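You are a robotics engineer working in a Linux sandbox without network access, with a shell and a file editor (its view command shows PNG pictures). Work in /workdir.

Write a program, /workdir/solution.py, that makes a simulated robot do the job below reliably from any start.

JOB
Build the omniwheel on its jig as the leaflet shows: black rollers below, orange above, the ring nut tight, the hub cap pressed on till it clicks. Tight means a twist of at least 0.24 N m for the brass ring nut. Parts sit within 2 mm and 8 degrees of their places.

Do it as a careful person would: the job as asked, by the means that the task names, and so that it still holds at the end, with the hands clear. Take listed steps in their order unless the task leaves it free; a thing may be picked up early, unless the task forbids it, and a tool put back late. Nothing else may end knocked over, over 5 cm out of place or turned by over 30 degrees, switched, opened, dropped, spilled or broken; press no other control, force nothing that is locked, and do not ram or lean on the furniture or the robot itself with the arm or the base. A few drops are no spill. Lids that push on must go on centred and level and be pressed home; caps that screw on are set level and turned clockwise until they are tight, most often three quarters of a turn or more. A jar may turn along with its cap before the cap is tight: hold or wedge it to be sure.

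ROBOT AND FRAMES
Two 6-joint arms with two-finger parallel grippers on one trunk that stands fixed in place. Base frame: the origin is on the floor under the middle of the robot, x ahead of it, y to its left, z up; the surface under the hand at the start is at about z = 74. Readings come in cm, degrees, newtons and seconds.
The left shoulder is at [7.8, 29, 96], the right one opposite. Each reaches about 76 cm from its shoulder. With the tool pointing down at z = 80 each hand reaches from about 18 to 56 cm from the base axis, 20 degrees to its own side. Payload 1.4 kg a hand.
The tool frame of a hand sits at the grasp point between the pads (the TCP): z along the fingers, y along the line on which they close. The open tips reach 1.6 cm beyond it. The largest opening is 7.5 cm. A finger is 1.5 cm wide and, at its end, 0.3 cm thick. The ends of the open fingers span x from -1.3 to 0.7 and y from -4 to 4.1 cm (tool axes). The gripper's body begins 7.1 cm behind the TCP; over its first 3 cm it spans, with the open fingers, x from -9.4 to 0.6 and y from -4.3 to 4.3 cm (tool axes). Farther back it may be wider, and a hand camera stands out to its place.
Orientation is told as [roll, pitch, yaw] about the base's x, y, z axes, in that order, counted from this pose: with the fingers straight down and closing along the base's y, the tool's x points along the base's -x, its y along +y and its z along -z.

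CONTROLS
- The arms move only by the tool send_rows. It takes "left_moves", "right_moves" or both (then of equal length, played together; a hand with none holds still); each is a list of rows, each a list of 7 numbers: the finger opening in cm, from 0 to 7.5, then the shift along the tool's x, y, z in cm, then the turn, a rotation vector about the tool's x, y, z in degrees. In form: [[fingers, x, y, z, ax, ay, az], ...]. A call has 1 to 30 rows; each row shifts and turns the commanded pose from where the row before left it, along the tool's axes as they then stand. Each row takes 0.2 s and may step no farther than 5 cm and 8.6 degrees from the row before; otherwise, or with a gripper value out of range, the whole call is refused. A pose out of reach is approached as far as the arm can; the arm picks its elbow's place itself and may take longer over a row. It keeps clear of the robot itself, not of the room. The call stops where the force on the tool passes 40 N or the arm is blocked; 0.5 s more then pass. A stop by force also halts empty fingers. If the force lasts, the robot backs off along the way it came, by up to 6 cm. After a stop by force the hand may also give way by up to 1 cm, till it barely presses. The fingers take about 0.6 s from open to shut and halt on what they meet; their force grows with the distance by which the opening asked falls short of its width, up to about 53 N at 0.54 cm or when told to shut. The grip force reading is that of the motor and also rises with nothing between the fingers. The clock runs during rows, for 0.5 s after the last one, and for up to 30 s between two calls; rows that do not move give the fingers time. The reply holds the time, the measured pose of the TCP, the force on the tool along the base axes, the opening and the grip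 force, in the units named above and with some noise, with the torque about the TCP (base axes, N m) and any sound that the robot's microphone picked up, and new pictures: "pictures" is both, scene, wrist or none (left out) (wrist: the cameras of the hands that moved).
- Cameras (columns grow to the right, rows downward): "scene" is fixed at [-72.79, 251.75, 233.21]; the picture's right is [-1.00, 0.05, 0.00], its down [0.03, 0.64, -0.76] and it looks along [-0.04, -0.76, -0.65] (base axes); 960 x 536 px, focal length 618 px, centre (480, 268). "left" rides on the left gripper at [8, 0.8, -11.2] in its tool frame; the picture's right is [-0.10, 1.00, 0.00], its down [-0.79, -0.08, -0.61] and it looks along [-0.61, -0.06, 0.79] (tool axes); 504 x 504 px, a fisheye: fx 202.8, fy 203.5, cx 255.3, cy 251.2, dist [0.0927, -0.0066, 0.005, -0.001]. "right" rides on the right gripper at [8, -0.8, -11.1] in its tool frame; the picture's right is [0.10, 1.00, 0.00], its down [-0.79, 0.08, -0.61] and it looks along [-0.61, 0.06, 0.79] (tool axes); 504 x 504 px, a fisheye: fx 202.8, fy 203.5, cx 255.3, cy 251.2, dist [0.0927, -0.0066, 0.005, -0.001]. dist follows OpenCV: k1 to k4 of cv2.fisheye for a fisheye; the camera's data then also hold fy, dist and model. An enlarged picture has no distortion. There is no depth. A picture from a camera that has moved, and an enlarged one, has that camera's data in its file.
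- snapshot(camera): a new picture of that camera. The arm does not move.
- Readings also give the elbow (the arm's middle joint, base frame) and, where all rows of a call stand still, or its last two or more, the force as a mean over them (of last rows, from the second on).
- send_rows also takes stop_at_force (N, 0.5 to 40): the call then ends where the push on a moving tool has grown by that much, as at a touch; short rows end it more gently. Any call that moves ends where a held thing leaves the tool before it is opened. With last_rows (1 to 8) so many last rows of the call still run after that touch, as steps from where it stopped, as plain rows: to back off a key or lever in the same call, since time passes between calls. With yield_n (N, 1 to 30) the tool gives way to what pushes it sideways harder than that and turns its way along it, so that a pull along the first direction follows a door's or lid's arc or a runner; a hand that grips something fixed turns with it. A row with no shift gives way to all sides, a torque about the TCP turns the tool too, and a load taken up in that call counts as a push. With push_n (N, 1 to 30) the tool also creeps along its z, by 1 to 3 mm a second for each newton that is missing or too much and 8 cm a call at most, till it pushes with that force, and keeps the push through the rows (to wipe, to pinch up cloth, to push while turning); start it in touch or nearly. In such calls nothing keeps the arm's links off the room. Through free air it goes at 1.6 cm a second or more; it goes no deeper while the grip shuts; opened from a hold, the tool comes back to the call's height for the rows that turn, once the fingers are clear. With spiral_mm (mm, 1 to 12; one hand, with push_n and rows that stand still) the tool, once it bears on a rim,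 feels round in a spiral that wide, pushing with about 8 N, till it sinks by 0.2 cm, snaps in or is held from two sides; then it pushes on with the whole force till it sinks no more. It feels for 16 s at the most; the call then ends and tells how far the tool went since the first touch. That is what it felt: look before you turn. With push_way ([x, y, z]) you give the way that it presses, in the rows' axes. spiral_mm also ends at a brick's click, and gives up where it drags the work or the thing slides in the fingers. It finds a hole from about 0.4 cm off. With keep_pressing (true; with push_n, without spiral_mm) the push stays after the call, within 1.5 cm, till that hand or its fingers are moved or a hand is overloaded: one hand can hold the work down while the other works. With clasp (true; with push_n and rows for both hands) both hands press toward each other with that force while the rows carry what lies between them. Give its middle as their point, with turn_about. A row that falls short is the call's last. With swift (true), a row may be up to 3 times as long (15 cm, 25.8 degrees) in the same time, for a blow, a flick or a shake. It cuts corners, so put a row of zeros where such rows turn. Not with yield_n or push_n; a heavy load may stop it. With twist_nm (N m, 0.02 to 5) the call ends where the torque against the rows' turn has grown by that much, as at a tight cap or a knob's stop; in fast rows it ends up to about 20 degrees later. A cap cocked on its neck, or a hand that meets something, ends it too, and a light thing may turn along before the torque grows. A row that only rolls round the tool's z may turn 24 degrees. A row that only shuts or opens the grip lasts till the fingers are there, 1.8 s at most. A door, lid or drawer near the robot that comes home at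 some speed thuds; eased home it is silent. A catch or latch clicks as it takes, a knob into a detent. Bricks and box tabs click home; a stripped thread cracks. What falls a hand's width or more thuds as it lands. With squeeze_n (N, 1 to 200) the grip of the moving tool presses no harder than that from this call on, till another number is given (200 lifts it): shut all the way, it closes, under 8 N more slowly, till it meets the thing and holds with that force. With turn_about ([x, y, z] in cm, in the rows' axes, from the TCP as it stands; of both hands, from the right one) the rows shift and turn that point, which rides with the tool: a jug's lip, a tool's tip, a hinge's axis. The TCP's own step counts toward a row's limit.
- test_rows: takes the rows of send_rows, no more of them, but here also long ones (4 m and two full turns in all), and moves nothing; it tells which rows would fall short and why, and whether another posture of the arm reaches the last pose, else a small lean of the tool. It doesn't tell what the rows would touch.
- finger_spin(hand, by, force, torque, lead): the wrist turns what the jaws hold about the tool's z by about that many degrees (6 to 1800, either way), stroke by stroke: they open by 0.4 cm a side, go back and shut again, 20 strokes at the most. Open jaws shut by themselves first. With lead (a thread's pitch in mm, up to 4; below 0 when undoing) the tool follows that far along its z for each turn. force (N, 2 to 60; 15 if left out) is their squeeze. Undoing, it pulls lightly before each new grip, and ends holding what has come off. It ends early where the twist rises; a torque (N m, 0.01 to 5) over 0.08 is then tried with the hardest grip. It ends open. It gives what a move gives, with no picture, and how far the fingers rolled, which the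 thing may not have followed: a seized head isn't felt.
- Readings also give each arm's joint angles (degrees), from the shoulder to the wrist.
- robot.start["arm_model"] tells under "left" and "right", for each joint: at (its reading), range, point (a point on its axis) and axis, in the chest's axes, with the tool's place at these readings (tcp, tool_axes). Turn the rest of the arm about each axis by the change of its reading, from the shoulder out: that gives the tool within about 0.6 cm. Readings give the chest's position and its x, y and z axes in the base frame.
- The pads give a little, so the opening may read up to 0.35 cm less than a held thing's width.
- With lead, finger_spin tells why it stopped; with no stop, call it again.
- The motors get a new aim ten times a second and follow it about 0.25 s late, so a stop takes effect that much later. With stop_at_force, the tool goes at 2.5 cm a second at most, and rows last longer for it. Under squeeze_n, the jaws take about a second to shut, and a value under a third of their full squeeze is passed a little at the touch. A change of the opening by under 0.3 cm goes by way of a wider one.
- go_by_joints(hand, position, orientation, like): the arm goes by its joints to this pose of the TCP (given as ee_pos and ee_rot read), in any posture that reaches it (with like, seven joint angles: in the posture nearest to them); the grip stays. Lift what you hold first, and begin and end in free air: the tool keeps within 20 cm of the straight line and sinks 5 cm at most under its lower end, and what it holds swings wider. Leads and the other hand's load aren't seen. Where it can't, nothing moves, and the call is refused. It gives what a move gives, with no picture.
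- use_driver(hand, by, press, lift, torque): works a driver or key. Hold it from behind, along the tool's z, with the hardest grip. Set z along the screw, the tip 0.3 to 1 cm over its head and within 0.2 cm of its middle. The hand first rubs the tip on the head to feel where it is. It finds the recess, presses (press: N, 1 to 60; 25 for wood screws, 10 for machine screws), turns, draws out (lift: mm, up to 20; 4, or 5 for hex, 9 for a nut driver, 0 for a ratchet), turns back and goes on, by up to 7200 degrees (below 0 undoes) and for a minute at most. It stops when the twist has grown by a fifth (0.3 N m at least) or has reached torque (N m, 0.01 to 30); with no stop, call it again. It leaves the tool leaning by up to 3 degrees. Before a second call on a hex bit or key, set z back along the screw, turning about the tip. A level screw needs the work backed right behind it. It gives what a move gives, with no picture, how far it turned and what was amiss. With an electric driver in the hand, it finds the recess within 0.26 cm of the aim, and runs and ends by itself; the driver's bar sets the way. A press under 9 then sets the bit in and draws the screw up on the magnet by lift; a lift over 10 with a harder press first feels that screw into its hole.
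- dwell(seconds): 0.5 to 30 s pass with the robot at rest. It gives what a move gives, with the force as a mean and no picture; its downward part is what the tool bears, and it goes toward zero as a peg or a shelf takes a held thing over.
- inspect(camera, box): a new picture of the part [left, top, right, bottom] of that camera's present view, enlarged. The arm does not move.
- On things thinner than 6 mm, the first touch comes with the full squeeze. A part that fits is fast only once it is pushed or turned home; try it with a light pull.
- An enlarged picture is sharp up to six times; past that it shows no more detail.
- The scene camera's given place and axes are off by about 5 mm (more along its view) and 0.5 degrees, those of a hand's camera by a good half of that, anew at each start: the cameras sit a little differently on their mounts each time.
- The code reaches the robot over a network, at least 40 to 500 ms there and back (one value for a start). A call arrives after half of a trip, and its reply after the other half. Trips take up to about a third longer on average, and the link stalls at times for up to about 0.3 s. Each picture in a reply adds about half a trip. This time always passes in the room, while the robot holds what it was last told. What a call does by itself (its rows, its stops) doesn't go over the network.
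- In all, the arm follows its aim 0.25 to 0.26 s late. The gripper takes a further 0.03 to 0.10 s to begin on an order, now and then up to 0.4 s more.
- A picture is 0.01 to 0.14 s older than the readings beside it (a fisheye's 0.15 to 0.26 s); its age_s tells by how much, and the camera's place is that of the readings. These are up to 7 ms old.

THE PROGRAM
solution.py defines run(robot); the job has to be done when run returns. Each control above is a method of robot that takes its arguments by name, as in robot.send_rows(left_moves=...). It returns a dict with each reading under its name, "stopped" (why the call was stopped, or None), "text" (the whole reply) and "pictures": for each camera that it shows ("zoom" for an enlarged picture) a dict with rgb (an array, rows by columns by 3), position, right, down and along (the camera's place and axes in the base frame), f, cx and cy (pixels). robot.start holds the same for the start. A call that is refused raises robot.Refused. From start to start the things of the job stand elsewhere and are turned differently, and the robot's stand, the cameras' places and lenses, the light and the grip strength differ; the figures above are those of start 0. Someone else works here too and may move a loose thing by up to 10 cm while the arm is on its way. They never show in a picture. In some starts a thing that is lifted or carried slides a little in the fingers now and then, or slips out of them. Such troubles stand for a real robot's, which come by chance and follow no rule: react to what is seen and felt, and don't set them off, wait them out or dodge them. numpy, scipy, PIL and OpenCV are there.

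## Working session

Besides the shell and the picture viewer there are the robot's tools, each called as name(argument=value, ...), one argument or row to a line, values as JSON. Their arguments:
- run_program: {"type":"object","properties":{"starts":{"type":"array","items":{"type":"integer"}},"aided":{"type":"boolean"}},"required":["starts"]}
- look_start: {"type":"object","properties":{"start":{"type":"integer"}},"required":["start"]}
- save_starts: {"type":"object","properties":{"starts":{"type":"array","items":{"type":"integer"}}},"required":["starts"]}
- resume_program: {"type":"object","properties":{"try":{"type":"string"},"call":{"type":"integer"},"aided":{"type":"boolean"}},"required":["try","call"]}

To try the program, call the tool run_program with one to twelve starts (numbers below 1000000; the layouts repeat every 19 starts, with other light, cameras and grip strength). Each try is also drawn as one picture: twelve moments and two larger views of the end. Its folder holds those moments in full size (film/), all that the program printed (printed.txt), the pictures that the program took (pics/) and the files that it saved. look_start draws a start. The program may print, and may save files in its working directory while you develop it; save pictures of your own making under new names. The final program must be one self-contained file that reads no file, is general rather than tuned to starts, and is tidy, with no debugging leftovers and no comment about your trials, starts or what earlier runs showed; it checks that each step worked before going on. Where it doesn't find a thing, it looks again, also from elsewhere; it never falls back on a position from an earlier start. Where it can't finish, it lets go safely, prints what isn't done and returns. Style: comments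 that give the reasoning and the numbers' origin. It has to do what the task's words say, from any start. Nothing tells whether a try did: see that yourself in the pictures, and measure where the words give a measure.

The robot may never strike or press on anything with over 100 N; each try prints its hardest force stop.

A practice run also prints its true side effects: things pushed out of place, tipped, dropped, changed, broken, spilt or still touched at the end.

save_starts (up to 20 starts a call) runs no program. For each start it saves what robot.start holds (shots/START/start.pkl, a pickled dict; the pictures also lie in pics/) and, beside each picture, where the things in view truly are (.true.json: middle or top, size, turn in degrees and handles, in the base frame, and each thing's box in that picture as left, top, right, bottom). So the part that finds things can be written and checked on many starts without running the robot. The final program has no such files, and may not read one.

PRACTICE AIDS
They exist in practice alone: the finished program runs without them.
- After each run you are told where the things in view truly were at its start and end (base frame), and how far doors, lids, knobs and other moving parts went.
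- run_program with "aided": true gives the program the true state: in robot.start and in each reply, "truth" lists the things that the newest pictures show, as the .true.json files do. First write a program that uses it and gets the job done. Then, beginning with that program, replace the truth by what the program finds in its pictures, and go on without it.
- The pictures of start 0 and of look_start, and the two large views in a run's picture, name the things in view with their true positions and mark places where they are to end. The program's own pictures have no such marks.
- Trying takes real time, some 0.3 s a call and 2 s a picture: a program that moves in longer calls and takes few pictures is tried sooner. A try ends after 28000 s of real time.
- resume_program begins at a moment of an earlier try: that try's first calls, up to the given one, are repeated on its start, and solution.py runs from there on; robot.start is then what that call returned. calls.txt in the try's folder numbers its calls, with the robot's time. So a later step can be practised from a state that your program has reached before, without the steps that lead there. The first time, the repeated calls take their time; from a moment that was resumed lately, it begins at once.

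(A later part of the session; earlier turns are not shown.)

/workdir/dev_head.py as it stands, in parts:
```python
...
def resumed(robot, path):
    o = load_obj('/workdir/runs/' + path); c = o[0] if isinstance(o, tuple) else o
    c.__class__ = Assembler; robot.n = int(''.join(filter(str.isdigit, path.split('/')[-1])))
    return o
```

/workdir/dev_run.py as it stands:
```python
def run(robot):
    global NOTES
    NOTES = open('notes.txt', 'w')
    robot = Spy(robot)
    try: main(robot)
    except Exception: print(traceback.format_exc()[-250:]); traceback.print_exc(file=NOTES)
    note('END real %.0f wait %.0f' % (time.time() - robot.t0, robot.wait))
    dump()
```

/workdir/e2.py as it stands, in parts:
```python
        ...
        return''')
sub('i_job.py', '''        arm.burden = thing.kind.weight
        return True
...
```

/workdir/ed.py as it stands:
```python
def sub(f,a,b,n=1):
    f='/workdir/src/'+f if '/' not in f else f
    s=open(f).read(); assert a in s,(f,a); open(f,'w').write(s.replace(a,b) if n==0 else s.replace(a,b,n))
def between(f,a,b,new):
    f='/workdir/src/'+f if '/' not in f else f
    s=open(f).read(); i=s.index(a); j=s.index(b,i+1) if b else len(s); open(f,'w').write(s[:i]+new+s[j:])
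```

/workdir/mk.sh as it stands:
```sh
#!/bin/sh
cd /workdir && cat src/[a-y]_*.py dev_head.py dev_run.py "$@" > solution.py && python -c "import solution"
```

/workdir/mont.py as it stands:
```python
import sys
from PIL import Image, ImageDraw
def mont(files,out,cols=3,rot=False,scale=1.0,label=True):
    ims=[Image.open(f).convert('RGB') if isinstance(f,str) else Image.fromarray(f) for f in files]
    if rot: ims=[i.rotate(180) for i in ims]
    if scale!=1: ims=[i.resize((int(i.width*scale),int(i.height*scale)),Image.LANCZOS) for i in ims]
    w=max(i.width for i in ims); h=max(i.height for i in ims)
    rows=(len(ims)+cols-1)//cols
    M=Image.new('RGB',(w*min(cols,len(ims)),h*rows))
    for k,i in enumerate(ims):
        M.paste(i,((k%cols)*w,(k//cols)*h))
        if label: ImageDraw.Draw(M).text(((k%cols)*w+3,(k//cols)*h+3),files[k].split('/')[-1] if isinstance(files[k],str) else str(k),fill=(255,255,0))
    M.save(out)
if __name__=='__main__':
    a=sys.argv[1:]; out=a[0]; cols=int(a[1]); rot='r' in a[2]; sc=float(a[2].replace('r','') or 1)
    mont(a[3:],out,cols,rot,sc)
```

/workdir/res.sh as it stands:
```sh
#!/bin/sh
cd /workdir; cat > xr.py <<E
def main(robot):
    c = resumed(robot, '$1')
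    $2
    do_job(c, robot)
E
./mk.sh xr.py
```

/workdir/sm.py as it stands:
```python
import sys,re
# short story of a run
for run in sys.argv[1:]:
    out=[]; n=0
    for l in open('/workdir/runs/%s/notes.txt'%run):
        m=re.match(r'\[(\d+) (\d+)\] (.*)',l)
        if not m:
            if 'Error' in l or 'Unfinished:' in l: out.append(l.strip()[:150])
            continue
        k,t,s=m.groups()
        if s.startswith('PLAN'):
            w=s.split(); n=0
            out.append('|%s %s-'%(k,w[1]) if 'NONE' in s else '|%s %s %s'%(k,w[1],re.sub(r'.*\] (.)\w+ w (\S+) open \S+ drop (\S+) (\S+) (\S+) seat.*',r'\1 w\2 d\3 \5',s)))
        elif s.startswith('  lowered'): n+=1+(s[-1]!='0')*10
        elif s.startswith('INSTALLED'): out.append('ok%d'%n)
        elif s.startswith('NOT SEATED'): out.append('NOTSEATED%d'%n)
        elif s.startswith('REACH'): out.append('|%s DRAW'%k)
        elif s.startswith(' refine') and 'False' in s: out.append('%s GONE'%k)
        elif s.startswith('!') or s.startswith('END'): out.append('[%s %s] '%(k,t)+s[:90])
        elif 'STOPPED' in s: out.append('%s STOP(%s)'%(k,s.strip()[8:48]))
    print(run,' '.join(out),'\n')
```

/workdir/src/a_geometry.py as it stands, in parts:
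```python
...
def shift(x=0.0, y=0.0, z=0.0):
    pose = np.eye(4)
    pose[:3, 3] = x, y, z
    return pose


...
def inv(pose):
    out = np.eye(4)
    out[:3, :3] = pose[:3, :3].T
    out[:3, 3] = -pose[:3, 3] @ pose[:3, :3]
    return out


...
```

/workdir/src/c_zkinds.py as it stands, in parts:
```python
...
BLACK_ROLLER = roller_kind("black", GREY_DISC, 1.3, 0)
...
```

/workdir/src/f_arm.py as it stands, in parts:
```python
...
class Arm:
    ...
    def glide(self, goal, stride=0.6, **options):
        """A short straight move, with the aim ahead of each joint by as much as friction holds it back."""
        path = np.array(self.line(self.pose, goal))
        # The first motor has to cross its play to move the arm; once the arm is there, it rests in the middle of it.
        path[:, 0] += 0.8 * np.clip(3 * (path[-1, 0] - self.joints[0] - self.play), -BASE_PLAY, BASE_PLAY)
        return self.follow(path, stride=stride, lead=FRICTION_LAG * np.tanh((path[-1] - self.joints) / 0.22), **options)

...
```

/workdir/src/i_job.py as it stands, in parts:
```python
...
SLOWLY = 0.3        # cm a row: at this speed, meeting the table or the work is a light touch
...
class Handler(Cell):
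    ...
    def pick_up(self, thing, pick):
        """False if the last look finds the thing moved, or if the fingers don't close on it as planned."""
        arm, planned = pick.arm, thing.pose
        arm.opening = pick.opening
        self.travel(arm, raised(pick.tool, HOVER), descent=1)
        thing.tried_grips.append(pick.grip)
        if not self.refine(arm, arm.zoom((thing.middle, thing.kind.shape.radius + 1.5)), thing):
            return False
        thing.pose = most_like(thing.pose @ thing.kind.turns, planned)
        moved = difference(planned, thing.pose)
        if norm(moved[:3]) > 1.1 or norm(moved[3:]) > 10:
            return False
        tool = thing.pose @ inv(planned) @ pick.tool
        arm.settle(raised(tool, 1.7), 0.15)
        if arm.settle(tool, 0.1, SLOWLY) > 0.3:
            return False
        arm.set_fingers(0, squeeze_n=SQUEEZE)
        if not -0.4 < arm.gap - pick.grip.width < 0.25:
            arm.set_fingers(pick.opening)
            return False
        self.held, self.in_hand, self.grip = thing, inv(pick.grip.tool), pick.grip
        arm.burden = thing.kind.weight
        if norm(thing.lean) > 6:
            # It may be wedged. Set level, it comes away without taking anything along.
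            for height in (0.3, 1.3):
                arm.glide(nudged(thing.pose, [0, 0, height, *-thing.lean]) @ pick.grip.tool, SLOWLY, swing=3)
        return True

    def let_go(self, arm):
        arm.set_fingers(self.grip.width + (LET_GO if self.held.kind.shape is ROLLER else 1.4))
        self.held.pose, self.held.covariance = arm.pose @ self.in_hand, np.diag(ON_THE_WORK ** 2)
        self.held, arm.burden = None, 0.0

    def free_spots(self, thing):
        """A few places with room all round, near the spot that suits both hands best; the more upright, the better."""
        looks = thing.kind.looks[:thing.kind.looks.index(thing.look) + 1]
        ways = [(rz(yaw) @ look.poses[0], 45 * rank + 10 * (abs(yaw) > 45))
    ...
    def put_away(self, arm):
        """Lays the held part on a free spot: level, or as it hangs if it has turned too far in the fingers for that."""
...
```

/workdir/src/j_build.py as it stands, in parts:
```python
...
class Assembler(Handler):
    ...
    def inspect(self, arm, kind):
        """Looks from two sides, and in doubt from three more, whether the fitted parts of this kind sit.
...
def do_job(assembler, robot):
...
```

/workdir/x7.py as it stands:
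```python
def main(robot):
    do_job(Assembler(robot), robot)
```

resume_program(
  try="033_start18",
  call=229,
  aided=true,
)

```text
start 18: the program ran to its end; ended at 501 s after 101 calls; force stops 0; side effects: none; picture: runs/034_start18/film.png
truly, at the start (base frame, cm): wheel hub middle [59.3, -19.1, 78.2], turned 114.0 degrees; grey lower disc middle [72.6, 29.8, 74.6], turned -130.0 degrees; white middle disc middle [67.2, 13.3, 75.1], turned -70.0 degrees; blue top disc middle [64.6, -8.0, 75.3], turned 85.0 degrees; black barrel roller middle [48.3, 24.0, 75.4], turned 82.0 degrees; black barrel roller middle [37.9, -1.4, 75.0], turned -159.0 degrees; black barrel roller middle [53.0, 7.7, 75.0], turned 47.0 degrees; black barrel roller middle [29.9, 3.9, 75.0], turned -45.0 degrees; black barrel roller middle [56.6, 2.4, 75.0], turned -142.0 degrees; black barrel roller middle [38.8, 13.0, 75.0], turned -78.0 degrees; orange barrel roller middle [67.1, -31.2, 75.0], turned 164.0 degrees; orange barrel roller middle [46.8, -9.7, 75.0], turned 155.0 degrees; orange barrel roller middle [35.3, -9.4, 75.0], turned 82.0 degrees; orange barrel roller middle [70.3, -16.8, 75.0], turned -49.0 degrees; orange barrel roller middle [39.8, 4.9, 75.0], turned -69.0 degrees; orange barrel roller middle [39.6, -31.8, 75.0], turned -48.0 degrees
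truly, at the end (base frame, cm): wheel hub middle [48.0, 0.0, 80.6], turned 151.0 degrees; grey lower disc middle [48.0, 0.0, 77.7], turned 151.0 degrees; white middle disc middle [67.2, 13.3, 75.1], turned -70.0 degrees; blue top disc middle [64.6, -8.0, 75.3], turned 85.0 degrees; black barrel roller middle [48.0, -4.0, 78.2], turned 1.0 degrees; black barrel roller middle [44.6, -2.0, 78.2], turned -59.0 degrees; black barrel roller middle [51.4, 2.0, 78.2], turned -59.0 degrees; black barrel roller middle [47.9, 4.0, 78.2], turned 1.0 degrees; black barrel roller middle [56.6, 2.4, 75.0], turned -142.0 degrees; black barrel roller middle [44.5, 1.9, 78.2], turned -119.0 degrees; orange barrel roller middle [67.1, -31.2, 75.0], turned 164.0 degrees; orange barrel roller middle [46.8, -9.7, 75.0], turned 155.0 degrees; orange barrel roller middle [35.3, -9.4, 75.0], turned 82.0 degrees; orange barrel roller middle [70.3, -16.8, 75.0], turned -49.0 degrees; orange barrel roller middle [39.8, 4.9, 75.0], turned -69.0 degrees; orange barrel roller middle [39.6, -31.8, 75.0], turned -48.0 degrees
^^^^^^^^^^^^^^^^^^^^^^^^^^^^^^^^^^^^^^^^^^^^^^
  File "solution.py", line 2127, in call
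    if s.n >= BUDGET: raise RuntimeError('call budget used up')
                      ^^^^^^^^^^^^^^^^^^^^^^^^^^^^^^^^^^^^^^^^^
RuntimeError: call budget used up
```

```bash
cd /workdir && python sm.py 034_start18; awk -F'[][ ]' '$2>=229 && $2<=250' runs/034_start18/notes.txt | cut -c1-170; cat > xr.py <<'EOF'
def main(robot):
    global BUDGET; BUDGET = 330
    c, view, _ = resumed(robot, '033_start18/h241.pkl')
    thing = c.held
    c.put_away(c.working)
    c.inspect(c.working, BLACK_ROLLER)
    do_job(c, robot)
EOF
./mk.sh xr.py
```

```text
034_start18 [234 332] !doubt black roller 5 0.12 0.51 [ 0.14  0.    0.52  0.   16.09 -0.1 ] [234 332] !right_wheel [241 340] !doubt black roller 5 0.13 0.37 [ 0.07 -0.05  0.46 -0.03 11.54  3.75] NOTSEATED0 |242 black r w2.0 d0.22 p36/r42 ok3 |280 black r w2.0 d0.22 p7/r-42 ok1 |305 black l w2.0 d0.61 p27/r-18 ok1 |328 black r w2.0 d0.62 p27/r18 if s.n >= BUDGET: raise RuntimeError('call budget used up') RuntimeError: call budget used up [330 501] END real 183 wait 150 

[230 0]  refine black roller left True sup 0.72 moved [ 0.03  0.16 -0.01 -0.08  0.8  -0.01] at [51.78 -0.86 78.65]
[234 332]   work True sup [0.45 0.44 0.53 0.53 0.53] off [0.03 0.25 0.14 0.63 0.15 1.44]
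[234 332]   work True sup [0.5  0.5  0.58 0.57 0.57] off [-0.2   0.1  -0.17  0.22  0.15  1.22]
[234 332] !doubt black roller 5 0.12 0.51 [ 0.14  0.    0.52  0.   16.09 -0.1 ]
[234 332]   sits black roller 1 0.58 0.57 [-0.05 -0.01  0.03 -0.04  0.5   0.3 ]
[234 332]   sits black roller 2 0.57 0.57 [ 0.03  0.01  0.01 -0.08  0.21  0.3 ]
[234 332] !right_wheel
[235 332]   upright [(np.float64(0.56), np.float64(0.3)), (np.float64(0.58), np.float64(0.4)), (np.float64(0.57), np.float64(0.3)), (np.float64(0.57), np.float64(0.3))]
[241 340]   work True sup [0.53 0.53 0.57 0.57 0.57] off [-0.17  0.11  0.02  0.6  -0.18  1.53]
[241 340]   work True sup [0.53 0.52 0.58 0.58 0.58] off [-0.15 -0.03  0.17 -0.72  0.93  0.61]
[241 340]   work True sup [0.47 0.47 0.49 0.49 0.49] off [ 0.14  0.2   0.29 -0.6   0.23  0.92]
[241 340] !doubt black roller 5 0.13 0.37 [ 0.07 -0.05  0.46 -0.03 11.54  3.75]
[241 340] NOT SEATED black roller
[242 340]  refine black roller left True sup 0.68 moved [ 0.01  0.08  0.04  0.02  0.8  -0.18] at [51.77 -0.95 78.7 ]
[242 340] PLAN black roller [51.77 -0.95 78.7 ] right w 2.0 open 3.5 drop 0.22 p27/r29 p36/r42 seat 4 [ 0.22 -3.99  4.17] 0.4s
[246 354]  refine black roller right True sup 0.56 moved [ 0.03 -0.09 -0.22 -0.42 -0.29  0.31] at [51.8  -1.04 78.49]
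[247 355]     glide [-0.15  0.1  -1.42] err [-0.01 -0.05  0.1 ] rot 0.11 F [ 4.5  1.2 -0.7] Tz -0.01
[248 358]     glide [ 0.01  0.05 -1.8 ] err [ 0.05 -0.01  0.05] rot 0.08 F [ 4.   1.6 -1.1] Tz 0.04
[249 360]    fingers 0 -> 1.86 15.9
[250 364]     glide [-0.57 -0.14  0.  ] err [-0.02  0.13  0.46] rot 0.44 F [-1.3 -1.2  2.1] Tz 0.01
```

resume_program(
  try="033_start18",
  call=241,
  aided=true,
)

```text
start 18: the program ran to its end; ended at 505 s after 89 calls; force stops 0; side effects: omni black is still touched; picture: runs/035_start18/film.png
truly, at the start (base frame, cm): wheel hub middle [59.3, -19.1, 78.2], turned 114.0 degrees; grey lower disc middle [72.6, 29.8, 74.6], turned -130.0 degrees; white middle disc middle [67.2, 13.3, 75.1], turned -70.0 degrees; blue top disc middle [64.6, -8.0, 75.3], turned 85.0 degrees; black barrel roller middle [48.3, 24.0, 75.4], turned 82.0 degrees; black barrel roller middle [37.9, -1.4, 75.0], turned -159.0 degrees; black barrel roller middle [53.0, 7.7, 75.0], turned 47.0 degrees; black barrel roller middle [29.9, 3.9, 75.0], turned -45.0 degrees; black barrel roller middle [56.6, 2.4, 75.0], turned -142.0 degrees; black barrel roller middle [38.8, 13.0, 75.0], turned -78.0 degrees; orange barrel roller middle [67.1, -31.2, 75.0], turned 164.0 degrees; orange barrel roller middle [46.8, -9.7, 75.0], turned 155.0 degrees; orange barrel roller middle [35.3, -9.4, 75.0], turned 82.0 degrees; orange barrel roller middle [70.3, -16.8, 75.0], turned -49.0 degrees; orange barrel roller middle [39.8, 4.9, 75.0], turned -69.0 degrees; orange barrel roller middle [39.6, -31.8, 75.0], turned -48.0 degrees
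truly, at the end (base frame, cm): wheel hub middle [48.0, 0.0, 80.6], turned 150.0 degrees; grey lower disc middle [48.1, 0.0, 77.7], turned 150.0 degrees; white middle disc middle [67.2, 13.3, 75.1], turned -70.0 degrees; blue top disc middle [64.6, -8.0, 75.3], turned 85.0 degrees; black barrel roller middle [48.1, -4.0, 78.2], turned 0.0 degrees; black barrel roller middle [44.6, -2.0, 78.2], turned -60.0 degrees; black barrel roller middle [51.4, -2.0, 79.8], turned 59.0 degrees; black barrel roller middle [48.1, 4.0, 78.2], turned 0.0 degrees; black barrel roller middle [56.6, 2.4, 75.0], turned -142.0 degrees; black barrel roller middle [44.6, 1.9, 78.2], turned -120.0 degrees; orange barrel roller middle [67.1, -31.2, 75.0], turned 164.0 degrees; orange barrel roller middle [46.8, -9.7, 75.0], turned 155.0 degrees; orange barrel roller middle [35.3, -9.4, 75.0], turned 82.0 degrees; orange barrel roller middle [70.3, -16.8, 75.0], turned -49.0 degrees; orange barrel roller middle [39.8, 4.9, 75.0], turned -69.0 degrees; orange barrel roller middle [39.6, -31.8, 75.0], turned -48.0 degrees
^^^^^^^^^^^^^^^^^^^^^^^^^^^^^^^^^^^^^^^^^^^^^^
  File "solution.py", line 2127, in call
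    if s.n >= BUDGET: raise RuntimeError('call budget used up')
                      ^^^^^^^^^^^^^^^^^^^^^^^^^^^^^^^^^^^^^^^^^
RuntimeError: call budget used up
```

```bash
cd /workdir && python sm.py 035_start18; awk -F'[][ ]' '$2>=241 && $2<=275' runs/035_start18/notes.txt | cut -c1-150; ./res.sh 033_start14/state488.pkl "global BUDGET; BUDGET = 560"
```

```text
035_start18 [248 366] !right_wheel |267 black r w2.0 d0.22 p30/r42 ok1 |293 black r w2.0 d0.22 p7/r-42 ok1 |316 black l w3.2 d0.86 p24/r0 if s.n >= BUDGET: raise RuntimeError('call budget used up') RuntimeError: call budget used up [330 505] END real 132 wait 108 

[243 360]     glide [-0.17  0.03 -1.48] err [-0.01 -0.07  0.07] rot 0.17 F [-0.1  0.8 -1.4] Tz 0.02
[244 361]    fingers 2.6 -> 2.62 0.0
[248 366]   work False sup [0.18 0.27 0.18 0.18 0.19] off False
[248 366]   work False sup [0.24 0.22 0.17 0.17 0.15] off False
[248 366] !right_wheel
[252 373]     glide [ 0.17  0.06 -1.74] err [-0.11 -0.04 -0.07] rot 0.43 F [-2.3 -2.6 -1.8] Tz -0.01
[253 376]    fingers 0 -> 1.49 15.9
[254 380]     glide [ 0.74 -0.76  0.32] err [0.03 0.16 0.19] rot 0.45 F [ 0.1  1.  -1.3] Tz 0.0
[255 381]     glide [-0.03 -0.16 -0.19] err [-0.05  0.1  -0.06] rot 0.09 F [ 1.   0.3 -1.8] Tz -0.02
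[256 382]     glide [ 0.05 -0.1   0.06] err [-0.05  0.09 -0.06] rot 0.12 F [ 0.7  0.3 -1.3] Tz 0.0
[257 384]     glide [ 0.05 -0.09 -0.69] err [0.01 0.02 0.1 ] rot 0.09 F [-5.8 -4.  -2. ] Tz 0.02
[258 386]     glide [-0.01 -0.02 -0.1 ] err [-0.    0.01  0.13] rot 0.21 F [ 1.1  0.9 -0.8] Tz -0.01
[259 387]    fingers 4.6 -> 4.6 0.1
[259 387]   righted [(np.float64(0.5), np.float64(10.4)), (np.float64(0.51), np.float64(10.5)), (np.float64(0.51), np.float64(10.4)), (np.float64(0.48
[265 393]   work True sup [0.51 0.51 0.51 0.51 0.51] off [0.08 0.   0.14 0.75 0.18 0.4 ]
[265 393]   work True sup [0.49 0.5  0.55 0.55 0.55] off [ 0.05 -0.01  0.2   0.02 -0.34 -0.14]
[265 393]   work True sup [0.5  0.5  0.53 0.53 0.53] off [-0.17  0.03  0.08  0.12 -0.37  0.06]
[265 393]   sits black roller 1 0.51 0.52 [-0.07 -0.01 -0.01 -0.02  1.07  0.14]
[265 393]   sits black roller 2 0.55 0.55 [ 0.05 -0.01  0.03 -0.09  0.35 -0.19]
[267 397]  refine black roller right True sup 0.75 moved [-0.4   0.11  0.2   0.27 -0.11  0.37] at [32.6   3.11 75.2 ]
[267 397] PLAN black roller [32.6   3.11 75.2 ] right w 2.0 open 3.5 drop 0.22 p42/r6 p30/r42 seat 4 [ 0.23 -3.99  4.17] 0.8s
[269 400]  refine black roller right True sup 0.73 moved [ 0.21 -0.31 -0.05 -0.35 -0.15 -0.43] at [32.81  2.8  75.15]
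[270 402]     glide [ 0.11 -0.39 -1.19] err [-0.25 -0.01 -0.27] rot 0.46 F [ 0.1 -0.8 -1.9] Tz 0.03
[271 403]     glide [0.25 0.01 0.27] err [-0.05  0.18  0.04] rot 0.43 F [-0.1 -0.5 -2.7] Tz 0.0
[272 404]     glide [ 0.05 -0.18 -0.04] err [ 0.01  0.06 -0.05] rot 0.21 F [ 0.8  1.5 -0.1] Tz -0.06
[273 407]     glide [-0.01 -0.06 -1.65] err [-0.06 -0.11 -0.  ] rot 0.09 F [-0.4  0.8  0.4] Tz -0.01
[274 408]     glide [0.06 0.11 0.  ] err [-0.02 -0.02  0.04] rot 0.09 F [ 0.8 -0.2 -1.6] Tz 0.01
[275 410]    fingers 0 -> 1.85 15.9
```

resume_program(
  try="033_start14",
  call=488,
  aided=true,
)

```text
start 14: the program ran to its end; ended at 919 s after 72 calls; force stops 2, the hardest at 40 N; side effects: none; picture: runs/036_start14/film.png
truly, at the start (base frame, cm): wheel hub middle [62.7, -23.7, 78.2], turned -18.0 degrees; grey lower disc middle [65.0, 39.6, 74.6], turned 107.0 degrees; white middle disc middle [65.3, 14.1, 75.1], turned -76.0 degrees; blue top disc middle [63.1, -1.8, 75.3], turned -28.0 degrees; black barrel roller middle [47.6, 39.7, 75.0], turned -43.0 degrees; black barrel roller middle [45.1, 31.9, 75.4], turned -73.0 degrees; black barrel roller middle [39.0, 10.8, 75.0], turned 172.0 degrees; black barrel roller middle [55.2, 18.9, 75.0], turned -138.0 degrees; black barrel roller middle [39.3, 19.8, 75.0], turned -55.0 degrees; black barrel roller middle [33.2, 18.0, 75.0], turned -140.0 degrees; orange barrel roller middle [53.2, 2.6, 75.0], turned -14.0 degrees; orange barrel roller middle [34.1, -18.6, 75.0], turned 49.0 degrees; orange barrel roller middle [57.3, -12.1, 75.0], turned -85.0 degrees; orange barrel roller middle [32.9, 11.2, 75.0], turned -115.0 degrees; orange barrel roller middle [33.2, -10.5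, 75.0], turned -17.0 degrees; orange barrel roller middle [53.0, -22.4, 75.0], turned 160.0 degrees
truly, at the end (base frame, cm): wheel hub middle [48.0, 10.0, 80.6], turned 28.0 degrees; grey lower disc middle [48.0, 9.9, 77.7], turned 87.0 degrees; white middle disc middle [65.3, 14.1, 75.1], turned -76.0 degrees; blue top disc middle [63.1, -1.8, 75.3], turned -28.0 degrees; black barrel roller middle [51.3, 7.8, 78.2], turned -123.0 degrees; black barrel roller middle [51.5, 11.8, 78.2], turned -63.0 degrees; black barrel roller middle [48.2, 13.9, 78.2], turned 177.0 degrees; black barrel roller middle [47.8, 6.0, 78.2], turned 177.0 degrees; black barrel roller middle [44.4, 8.1, 78.2], turned -63.0 degrees; black barrel roller middle [44.7, 12.2, 78.2], turned -123.0 degrees; orange barrel roller middle [53.2, 2.6, 75.0], turned -14.0 degrees; orange barrel roller middle [34.1, -18.6, 75.0], turned 49.0 degrees; orange barrel roller middle [57.3, -12.1, 75.0], turned -85.0 degrees; orange barrel roller middle [32.9, 11.2, 75.0], turned -115.0 degrees; orange barrel roller middle [33.2, -10.5, 75.0], turned -17.0 degrees; orange barrel roller middle [53.0, -22.4, 75.0], turned 160.0 degrees
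^^^^^^^^^^^^^^^^^^^^^^^^^^^^^^^^^^^^^^^^^^^^^^
  File "solution.py", line 2127, in call
    if s.n >= BUDGET: raise RuntimeError('call budget used up')
                      ^^^^^^^^^^^^^^^^^^^^^^^^^^^^^^^^^^^^^^^^^
RuntimeError: call budget used up
```

```bash
cd /workdir && python sm.py 036_start14; awk -F'[][ ]' '$2>=488 && $2<=530' runs/036_start14/notes.txt | cut -c1-170 | head -50
```

```text
036_start14 |490 black- |490 black l w1.94 d0.0 p20/r0 |500 black l w2.0 d0.26 p28/r-36 [525 846] !doubt black roller 0 0.15 0.62 [-0.04  0.18  0.62  0.06 -9.7   7.51] [525 846] !right_wheel [532 857] !doubt black roller 0 0.14 0.65 [-0.05  0.19  0.61  0.01 -9.79  7.72] NOTSEATED1 |533 black l w2.0 d0.38 p24/r-30 540 STOP(stopped in row 24 (left hand): the force) 541 STOP(stopped in row 4 (left hand): the force ) ok1 if s.n >= BUDGET: raise RuntimeError('call budget used up') RuntimeError: call budget used up [560 918] END real 152 wait 129 

[490 784]  measure black roller left [44.68 31.05 74.63] [44.59 31.04 75.65] tilt 2.97 sup 0.52 col 0.98
[490 784]  refine black roller left True sup 0.52 moved [-0.08 -0.01 -0.    0.81 -2.04 -0.26] at [44.6  31.04 75.63]
[490 784] PLAN black roller [44.6  31.04 75.63] NONE 0.4s
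[490 784] PLAN black roller [44.6  31.04 75.63] left w 1.94 open 3.44 drop 0.0 p19/r1 p20/r0 seat 1 [-12.66  -9.11   1.  ] 0.8s
[492 789]  refine black roller left True sup 0.65 moved [-0.04 -0.03 -0.04 -0.97  0.35 -0.51] at [44.56 31.01 75.59]
[493 791]     glide [-0.15  0.13 -1.43] err [-0.02 -0.14  0.09] rot 0.06 F [ 3.3 -0.3 -0.8] Tz -0.02
[494 794]     glide [ 0.02  0.14 -1.79] err [-0.   -0.01  0.01] rot 0.29 F [-1.   0.   0.4] Tz -0.02
[495 796]    fingers 0 -> 1.81 18.1
[497 804]     glide [-0.16  0.07 -1.4 ] err [0.02 0.12 0.15] rot 0.16 F [0.  0.1 1.1] Tz 0.01
[498 805]    fingers 2.54 -> 2.48 0.1
[500 806]  refine black roller left True sup 0.8 moved [ 0.02  0.03  0.04 -0.17  0.06 -1.07] at [36.02  0.03 75.04]
[500 806] PLAN black roller [36.02  0.03 75.04] left w 2.0 open 3.5 drop 0.26 p35/r-0 p28/r-36 seat 0 [3.22 2.37 4.17] 0.3s
[502 809]  refine black roller left True sup 0.75 moved [-0.03  0.03  0.    0.11  0.09  0.07] at [36.    0.06 75.04]
[503 811]     glide [-0.15  0.39 -1.31] err [-0.21  0.05 -0.1 ] rot 0.36 F [-1.1  1.   0.5] Tz 0.02
[504 812]     glide [ 0.21 -0.05  0.1 ] err [-0.04 -0.06 -0.02] rot 0.08 F [0.5 0.4 0.1] Tz 0.0
[505 815]     glide [ 0.04  0.06 -1.68] err [-0.07  0.05 -0.15] rot 0.26 F [-1.   0.9 -2. ] Tz 0.0
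[506 816]     glide [ 0.07 -0.05  0.15] err [-0.07  0.02 -0.13] rot 0.34 F [ 0.3 -0.5  0.2] Tz 0.0
[507 819]    fingers 0 -> 1.84 16.1
[509 824]   work True sup [0.47 0.46 0.45 0.45 0.45] off [-0.2   0.03 -0.01  0.46 -0.26  0.24]
[509 824]   held True sup 0.72 off [-0.17 -0.01 -0.05  0.02  0.62  0.09] gap 1.84
[509 824]   LINE at [-0.42 -0.14  2.67] [-0.2  -0.12 -0.8 ] drop 0.38
[510 826]     glide [-0.37  0.26 -1.13] err [-0.08 -0.06 -0.04] rot 0.17 F [ 5.5 -0.6 -1. ] Tz 0.0
[511 826]   work True sup [0.43 0.43 0.47 0.47 0.47] off [-0.19  0.09  0.03  0.53 -0.25  0.35]
[511 826]   held True sup 0.67 off [ 0.01  0.   -0.01 -0.05 -0.03  0.02] gap 1.84
[511 826]   LINE at [-0.02  0.14  1.44] [-0.05 -0.04 -0.07] drop 0.38
[512 829]     glide [0.1  0.1  0.11] err [ 0.01 -0.1   0.13] rot 0.12 F [-2.2  0.   0.3] Tz 0.02
[513 830]     glide [-0.01  0.1  -0.13] err [-0.05 -0.1   0.14] rot 0.2 F [-6.9 -0.8  0.7] Tz -0.02
[514 832]     glide [ 0.05  0.1  -0.14] err [ 0.08 -0.09  0.16] rot 0.2 F [1.  0.3 0. ] Tz -0.03
[515 833]     glide [-0.08  0.09 -0.16] err [ 0.   -0.08  0.11] rot 0.21 F [6.3 0.4 0. ] Tz -0.01
[516 834]     glide [-0.    0.08 -0.11] err [-0.03 -0.08  0.07] rot 0.24 F [ 0.6  0.5 -0.8] Tz 0.0
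[517 835]     glide [ 0.03  0.08 -0.07] err [-0.01 -0.08  0.05] rot 0.29 F [ 4.   0.8 -0.7] Tz 0.0
[518 837]     glide [ 0.01  0.08 -0.05] err [-0.19 -0.03 -0.14] rot 0.45 F [-8.  -1.   0.8] Tz 0.02
[519 839]     glide [ 0.19  0.03 -1.02] err [-0.06 -0.01  0.14] rot 0.08 F [ 3.2  0.2 -0.6] Tz 0.01
[519 839]   lowered True 0.52 wiggles 0
[520 839]   work True sup [0.45 0.44 0.43 0.43 0.43] off [-0.19  0.07  0.03  0.49 -0.21  0.62]
[520 839]   held True sup 0.68 off [-0.01 -0.    0.01 -0.15 -0.06 -0.04] gap 1.84
[520 839]   LINE at [-0.01  0.04  0.54] [-0.22 -0.06 -0.12] drop 0.38
[520 839]   HEIGHT 0.54
[521 841]    fingers 2.6 -> 2.65 0.0
[525 846]   work True sup [0.44 0.45 0.44 0.44 0.44] off [-0.14  0.03  0.11  0.49 -0.13  0.64]
[525 846]   work True sup [0.45 0.45 0.47 0.47 0.47] off [-0.1   0.04  0.11 -0.06  0.06  0.71]
[525 846]   sits black roller 1 0.49 0.49 [ 0.06  0.03  0.04 -0.05  1.04 -0.19]
[525 846]   sits black roller 3 0.45 0.39 [-0.04  0.11  0.22  0.12 -3.67  1.98]
[525 846]   sits black roller 4 0.46 0.45 [-0.05  0.06  0.06  0.19 -1.62  0.68]
[525 846]   sits black roller 2 0.49 0.49 [ 0.03  0.04 -0.   -0.02  0.25  0.1 ]
[525 846]   sits black roller 5 0.58 0.58 [-0.05  0.01  0.03  0.05 -0.16  0.39]
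[525 846] !doubt black roller 0 0.15 0.62 [-0.04  0.18  0.62  0.06 -9.7   7.51]
[525 846] !right_wheel
[526 846]   upright [(np.float64(0.62), np.float64(9.7)), (np.float64(0.48), np.float64(0.1)), (np.float64(0.48), np.float64(0.1)), (np.float64(0.48), np.float64(0.3))]
```

```bash
cd /workdir && awk -F'[][ ]' '$2>=532 && $2<=556' runs/036_start14/notes.txt | cut -c1-190 | head -50; ls runs/036_start14/o5[2-4]*; python mont.py m.jpg 3 0.7 runs/036_start14/o520_work.jpg runs/036_start14/o533_*.jpg runs/036_start14/o535_*.jpg
```

```text
[532 857]   work True sup [0.45 0.45 0.48 0.48 0.48] off [-0.15  0.03  0.01 -0.05 -0.27  0.75]
[532 857]   work True sup [0.44 0.44 0.46 0.46 0.46] off [-0.13 -0.1   0.05 -0.09  0.06  0.5 ]
[532 857]   work True sup [0.49 0.48 0.45 0.44 0.44] off [-0.2   0.12 -0.06  0.36  0.07  0.7 ]
[532 857] !doubt black roller 0 0.14 0.65 [-0.05  0.19  0.61  0.01 -9.79  7.72]
[532 857] NOT SEATED black roller
[533 857]  refine black roller left True sup 0.69 moved [-0.1   0.11  0.    0.6  -0.37  0.7 ] at [51.66 11.44 78.78]
[533 857] PLAN black roller [51.66 11.44 78.78] left w 2.0 open 3.5 drop 0.38 p16/r-23 p24/r-30 seat 0 [3.22 2.37 4.17] 0.7s
[535 863]  refine black roller left True sup 0.71 moved [-0.06 -0.04  0.06  0.49 -0.05 -0.02] at [51.6  11.4  78.84]
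[536 865]     glide [-0.18  0.04 -1.16] err [ 0.04  0.14 -0.02] rot 0.4 F [-3.5  1.2  0.3] Tz -0.01
[537 868]     glide [-0.04 -0.14 -1.68] err [ 0.04  0.04 -0.08] rot 0.36 F [ 9.1 -1.1 -1. ] Tz -0.06
[538 870]    fingers 0 -> 1.82 17.7
[540 883]    STOPPED stopped in row 24 (left hand): the force on the tool passed its limit at 40 N (the readings are from after the stop); the commanded pose is now the measured one
[540 883]     glide [ 0.34 -1.03  0.17] err [ 0.51 -0.08 -0.06] rot 46.32 F [-2.4  1.3  1.4] Tz -0.06
[541 884]    STOPPED stopped in row 4 (left hand): the force on the tool passed its limit at 40 N (the readings are from after the stop); the commanded pose is now the measured one
[541 884]     glide [-0.51  0.08  1.06] err [ 0.85 -0.24 -0.98] rot 49.92 F [ 4.7 -0.8  3.1] Tz -0.05
[544 891]   work True sup [0.42 0.42 0.44 0.45 0.45] off [-0.17  0.07  0.    0.27 -0.38 -9.12]
[544 891]   held True sup 0.58 off [0.41 0.02 0.09 8.42 1.53 6.77] gap 1.97
[544 891]   LINE at [0.66 0.34 2.12] [-1.62  4.41  3.24] drop 0.22
[545 895]     glide [ 0.78 -0.41 -0.57] err [ 0.13  0.07 -0.04] rot 0.35 F [0.3 0.3 0.2] Tz 0.03
[546 897]     glide [-0.13 -0.07  0.04] err [0.08 0.07 0.25] rot 0.25 F [-4.2  0.2 -0.2] Tz -0.01
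[547 898]     glide [-0.08 -0.07 -0.25] err [-0.1   0.11  0.03] rot 0.18 F [ 2.3 -0.5 -0.5] Tz 0.02
[548 900]     glide [ 0.1  -0.11 -0.03] err [-0.18  0.14 -0.39] rot 0.48 F [ 6.9 -1.3 -1.1] Tz 0.01
[549 901]     glide [ 0.18 -0.14  0.39] err [0.14 0.04 0.22] rot 0.45 F [-7.   0.3  0.5] Tz -0.02
[550 902]     glide [-0.14 -0.04 -0.22] err [-0.02  0.07 -0.24] rot 0.22 F [10.2 -1.4 -2. ] Tz -0.05
[551 904]     glide [ 0.02 -0.07  0.24] err [0.06 0.08 0.2 ] rot 0.2 F [-4.6  0.8  0. ] Tz 0.02
[552 904]   work True sup [0.48 0.48 0.52 0.52 0.52] off [-0.12  0.09  0.03  0.4  -0.31 -6.91]
[552 904]   held True sup 0.64 off [ 0.02 -0.01 -0.04  0.16  0.64  0.08] gap 1.95
[552 904]   LINE at [-0.09 -0.01  1.72] [-0.02 -0.24 -2.67] drop 0.22
[553 907]     glide [-0.09  0.09 -0.17] err [ 0.02 -0.05 -0.07] rot 0.08 F [ 9.4 -1.7 -1.2] Tz 0.09
[554 909]     glide [-0.02  0.05 -1.26] err [-0.1  -0.08 -0.08] rot 0.37 F [-0.7 -0.8 -1.3] Tz 0.0
[554 909]   lowered True 0.14 wiggles 0
[555 909]   work True sup [0.5  0.51 0.51 0.51 0.51] off [-0.21 -0.02  0.02  0.35 -0.45 -6.64]
[555 909]   held True sup 0.63 off [-0.02 -0.    0.02 -0.19 -0.05 -0.13] gap 1.95
[555 909]   LINE at [-0.01 -0.01  0.1 ] [ 0.25 -0.35 -0.07] drop 0.22
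[555 909]   HEIGHT 0.1
[556 912]    fingers 2.6 -> 2.63 0.1
runs/036_start14/o520_work.jpg
runs/036_start14/o523_work.jpg
runs/036_start14/o525_work.jpg
runs/036_start14/o528_work.jpg
runs/036_start14/o530_work.jpg
runs/036_start14/o532_work.jpg
runs/036_start14/o533_refine.jpg
runs/036_start14/o535_refine.jpg
runs/036_start14/o544_work.jpg
```

View /workdir/m.jpg

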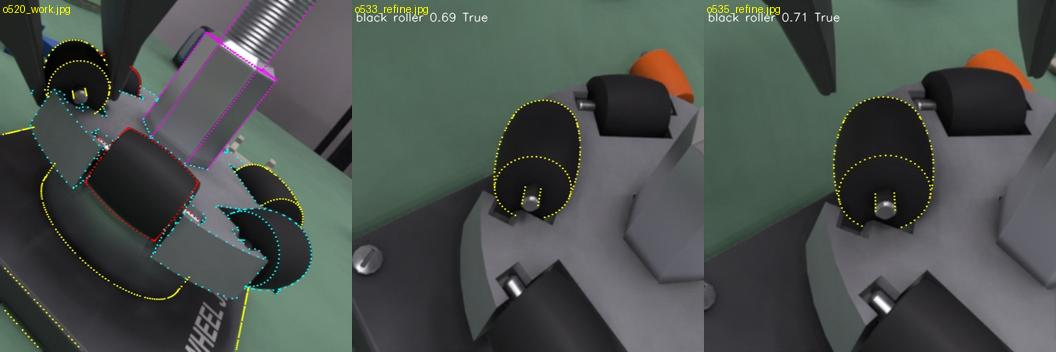

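```bash
cd /workdir && python - <<'EOF'
from ed import *
sub('i_job.py',"*-thing.lean]) @ pick.grip.tool, SLOWLY","*-thing.lean]) @ inv(thing.pose) @ tool, SLOWLY")
sub('i_job.py','''        self.held, arm.burden = None, 0.0

    def free_spots''','''        self.held, arm.burden = None, 0.0
        # Leaning fingers that rose straight up would hook the part, so they first draw back along their length.
        arm.glide(arm.pose @ shift(z=-1.3))

    def free_spots''')
EOF
./mk.sh x7.py
```

```text
(no output)
```

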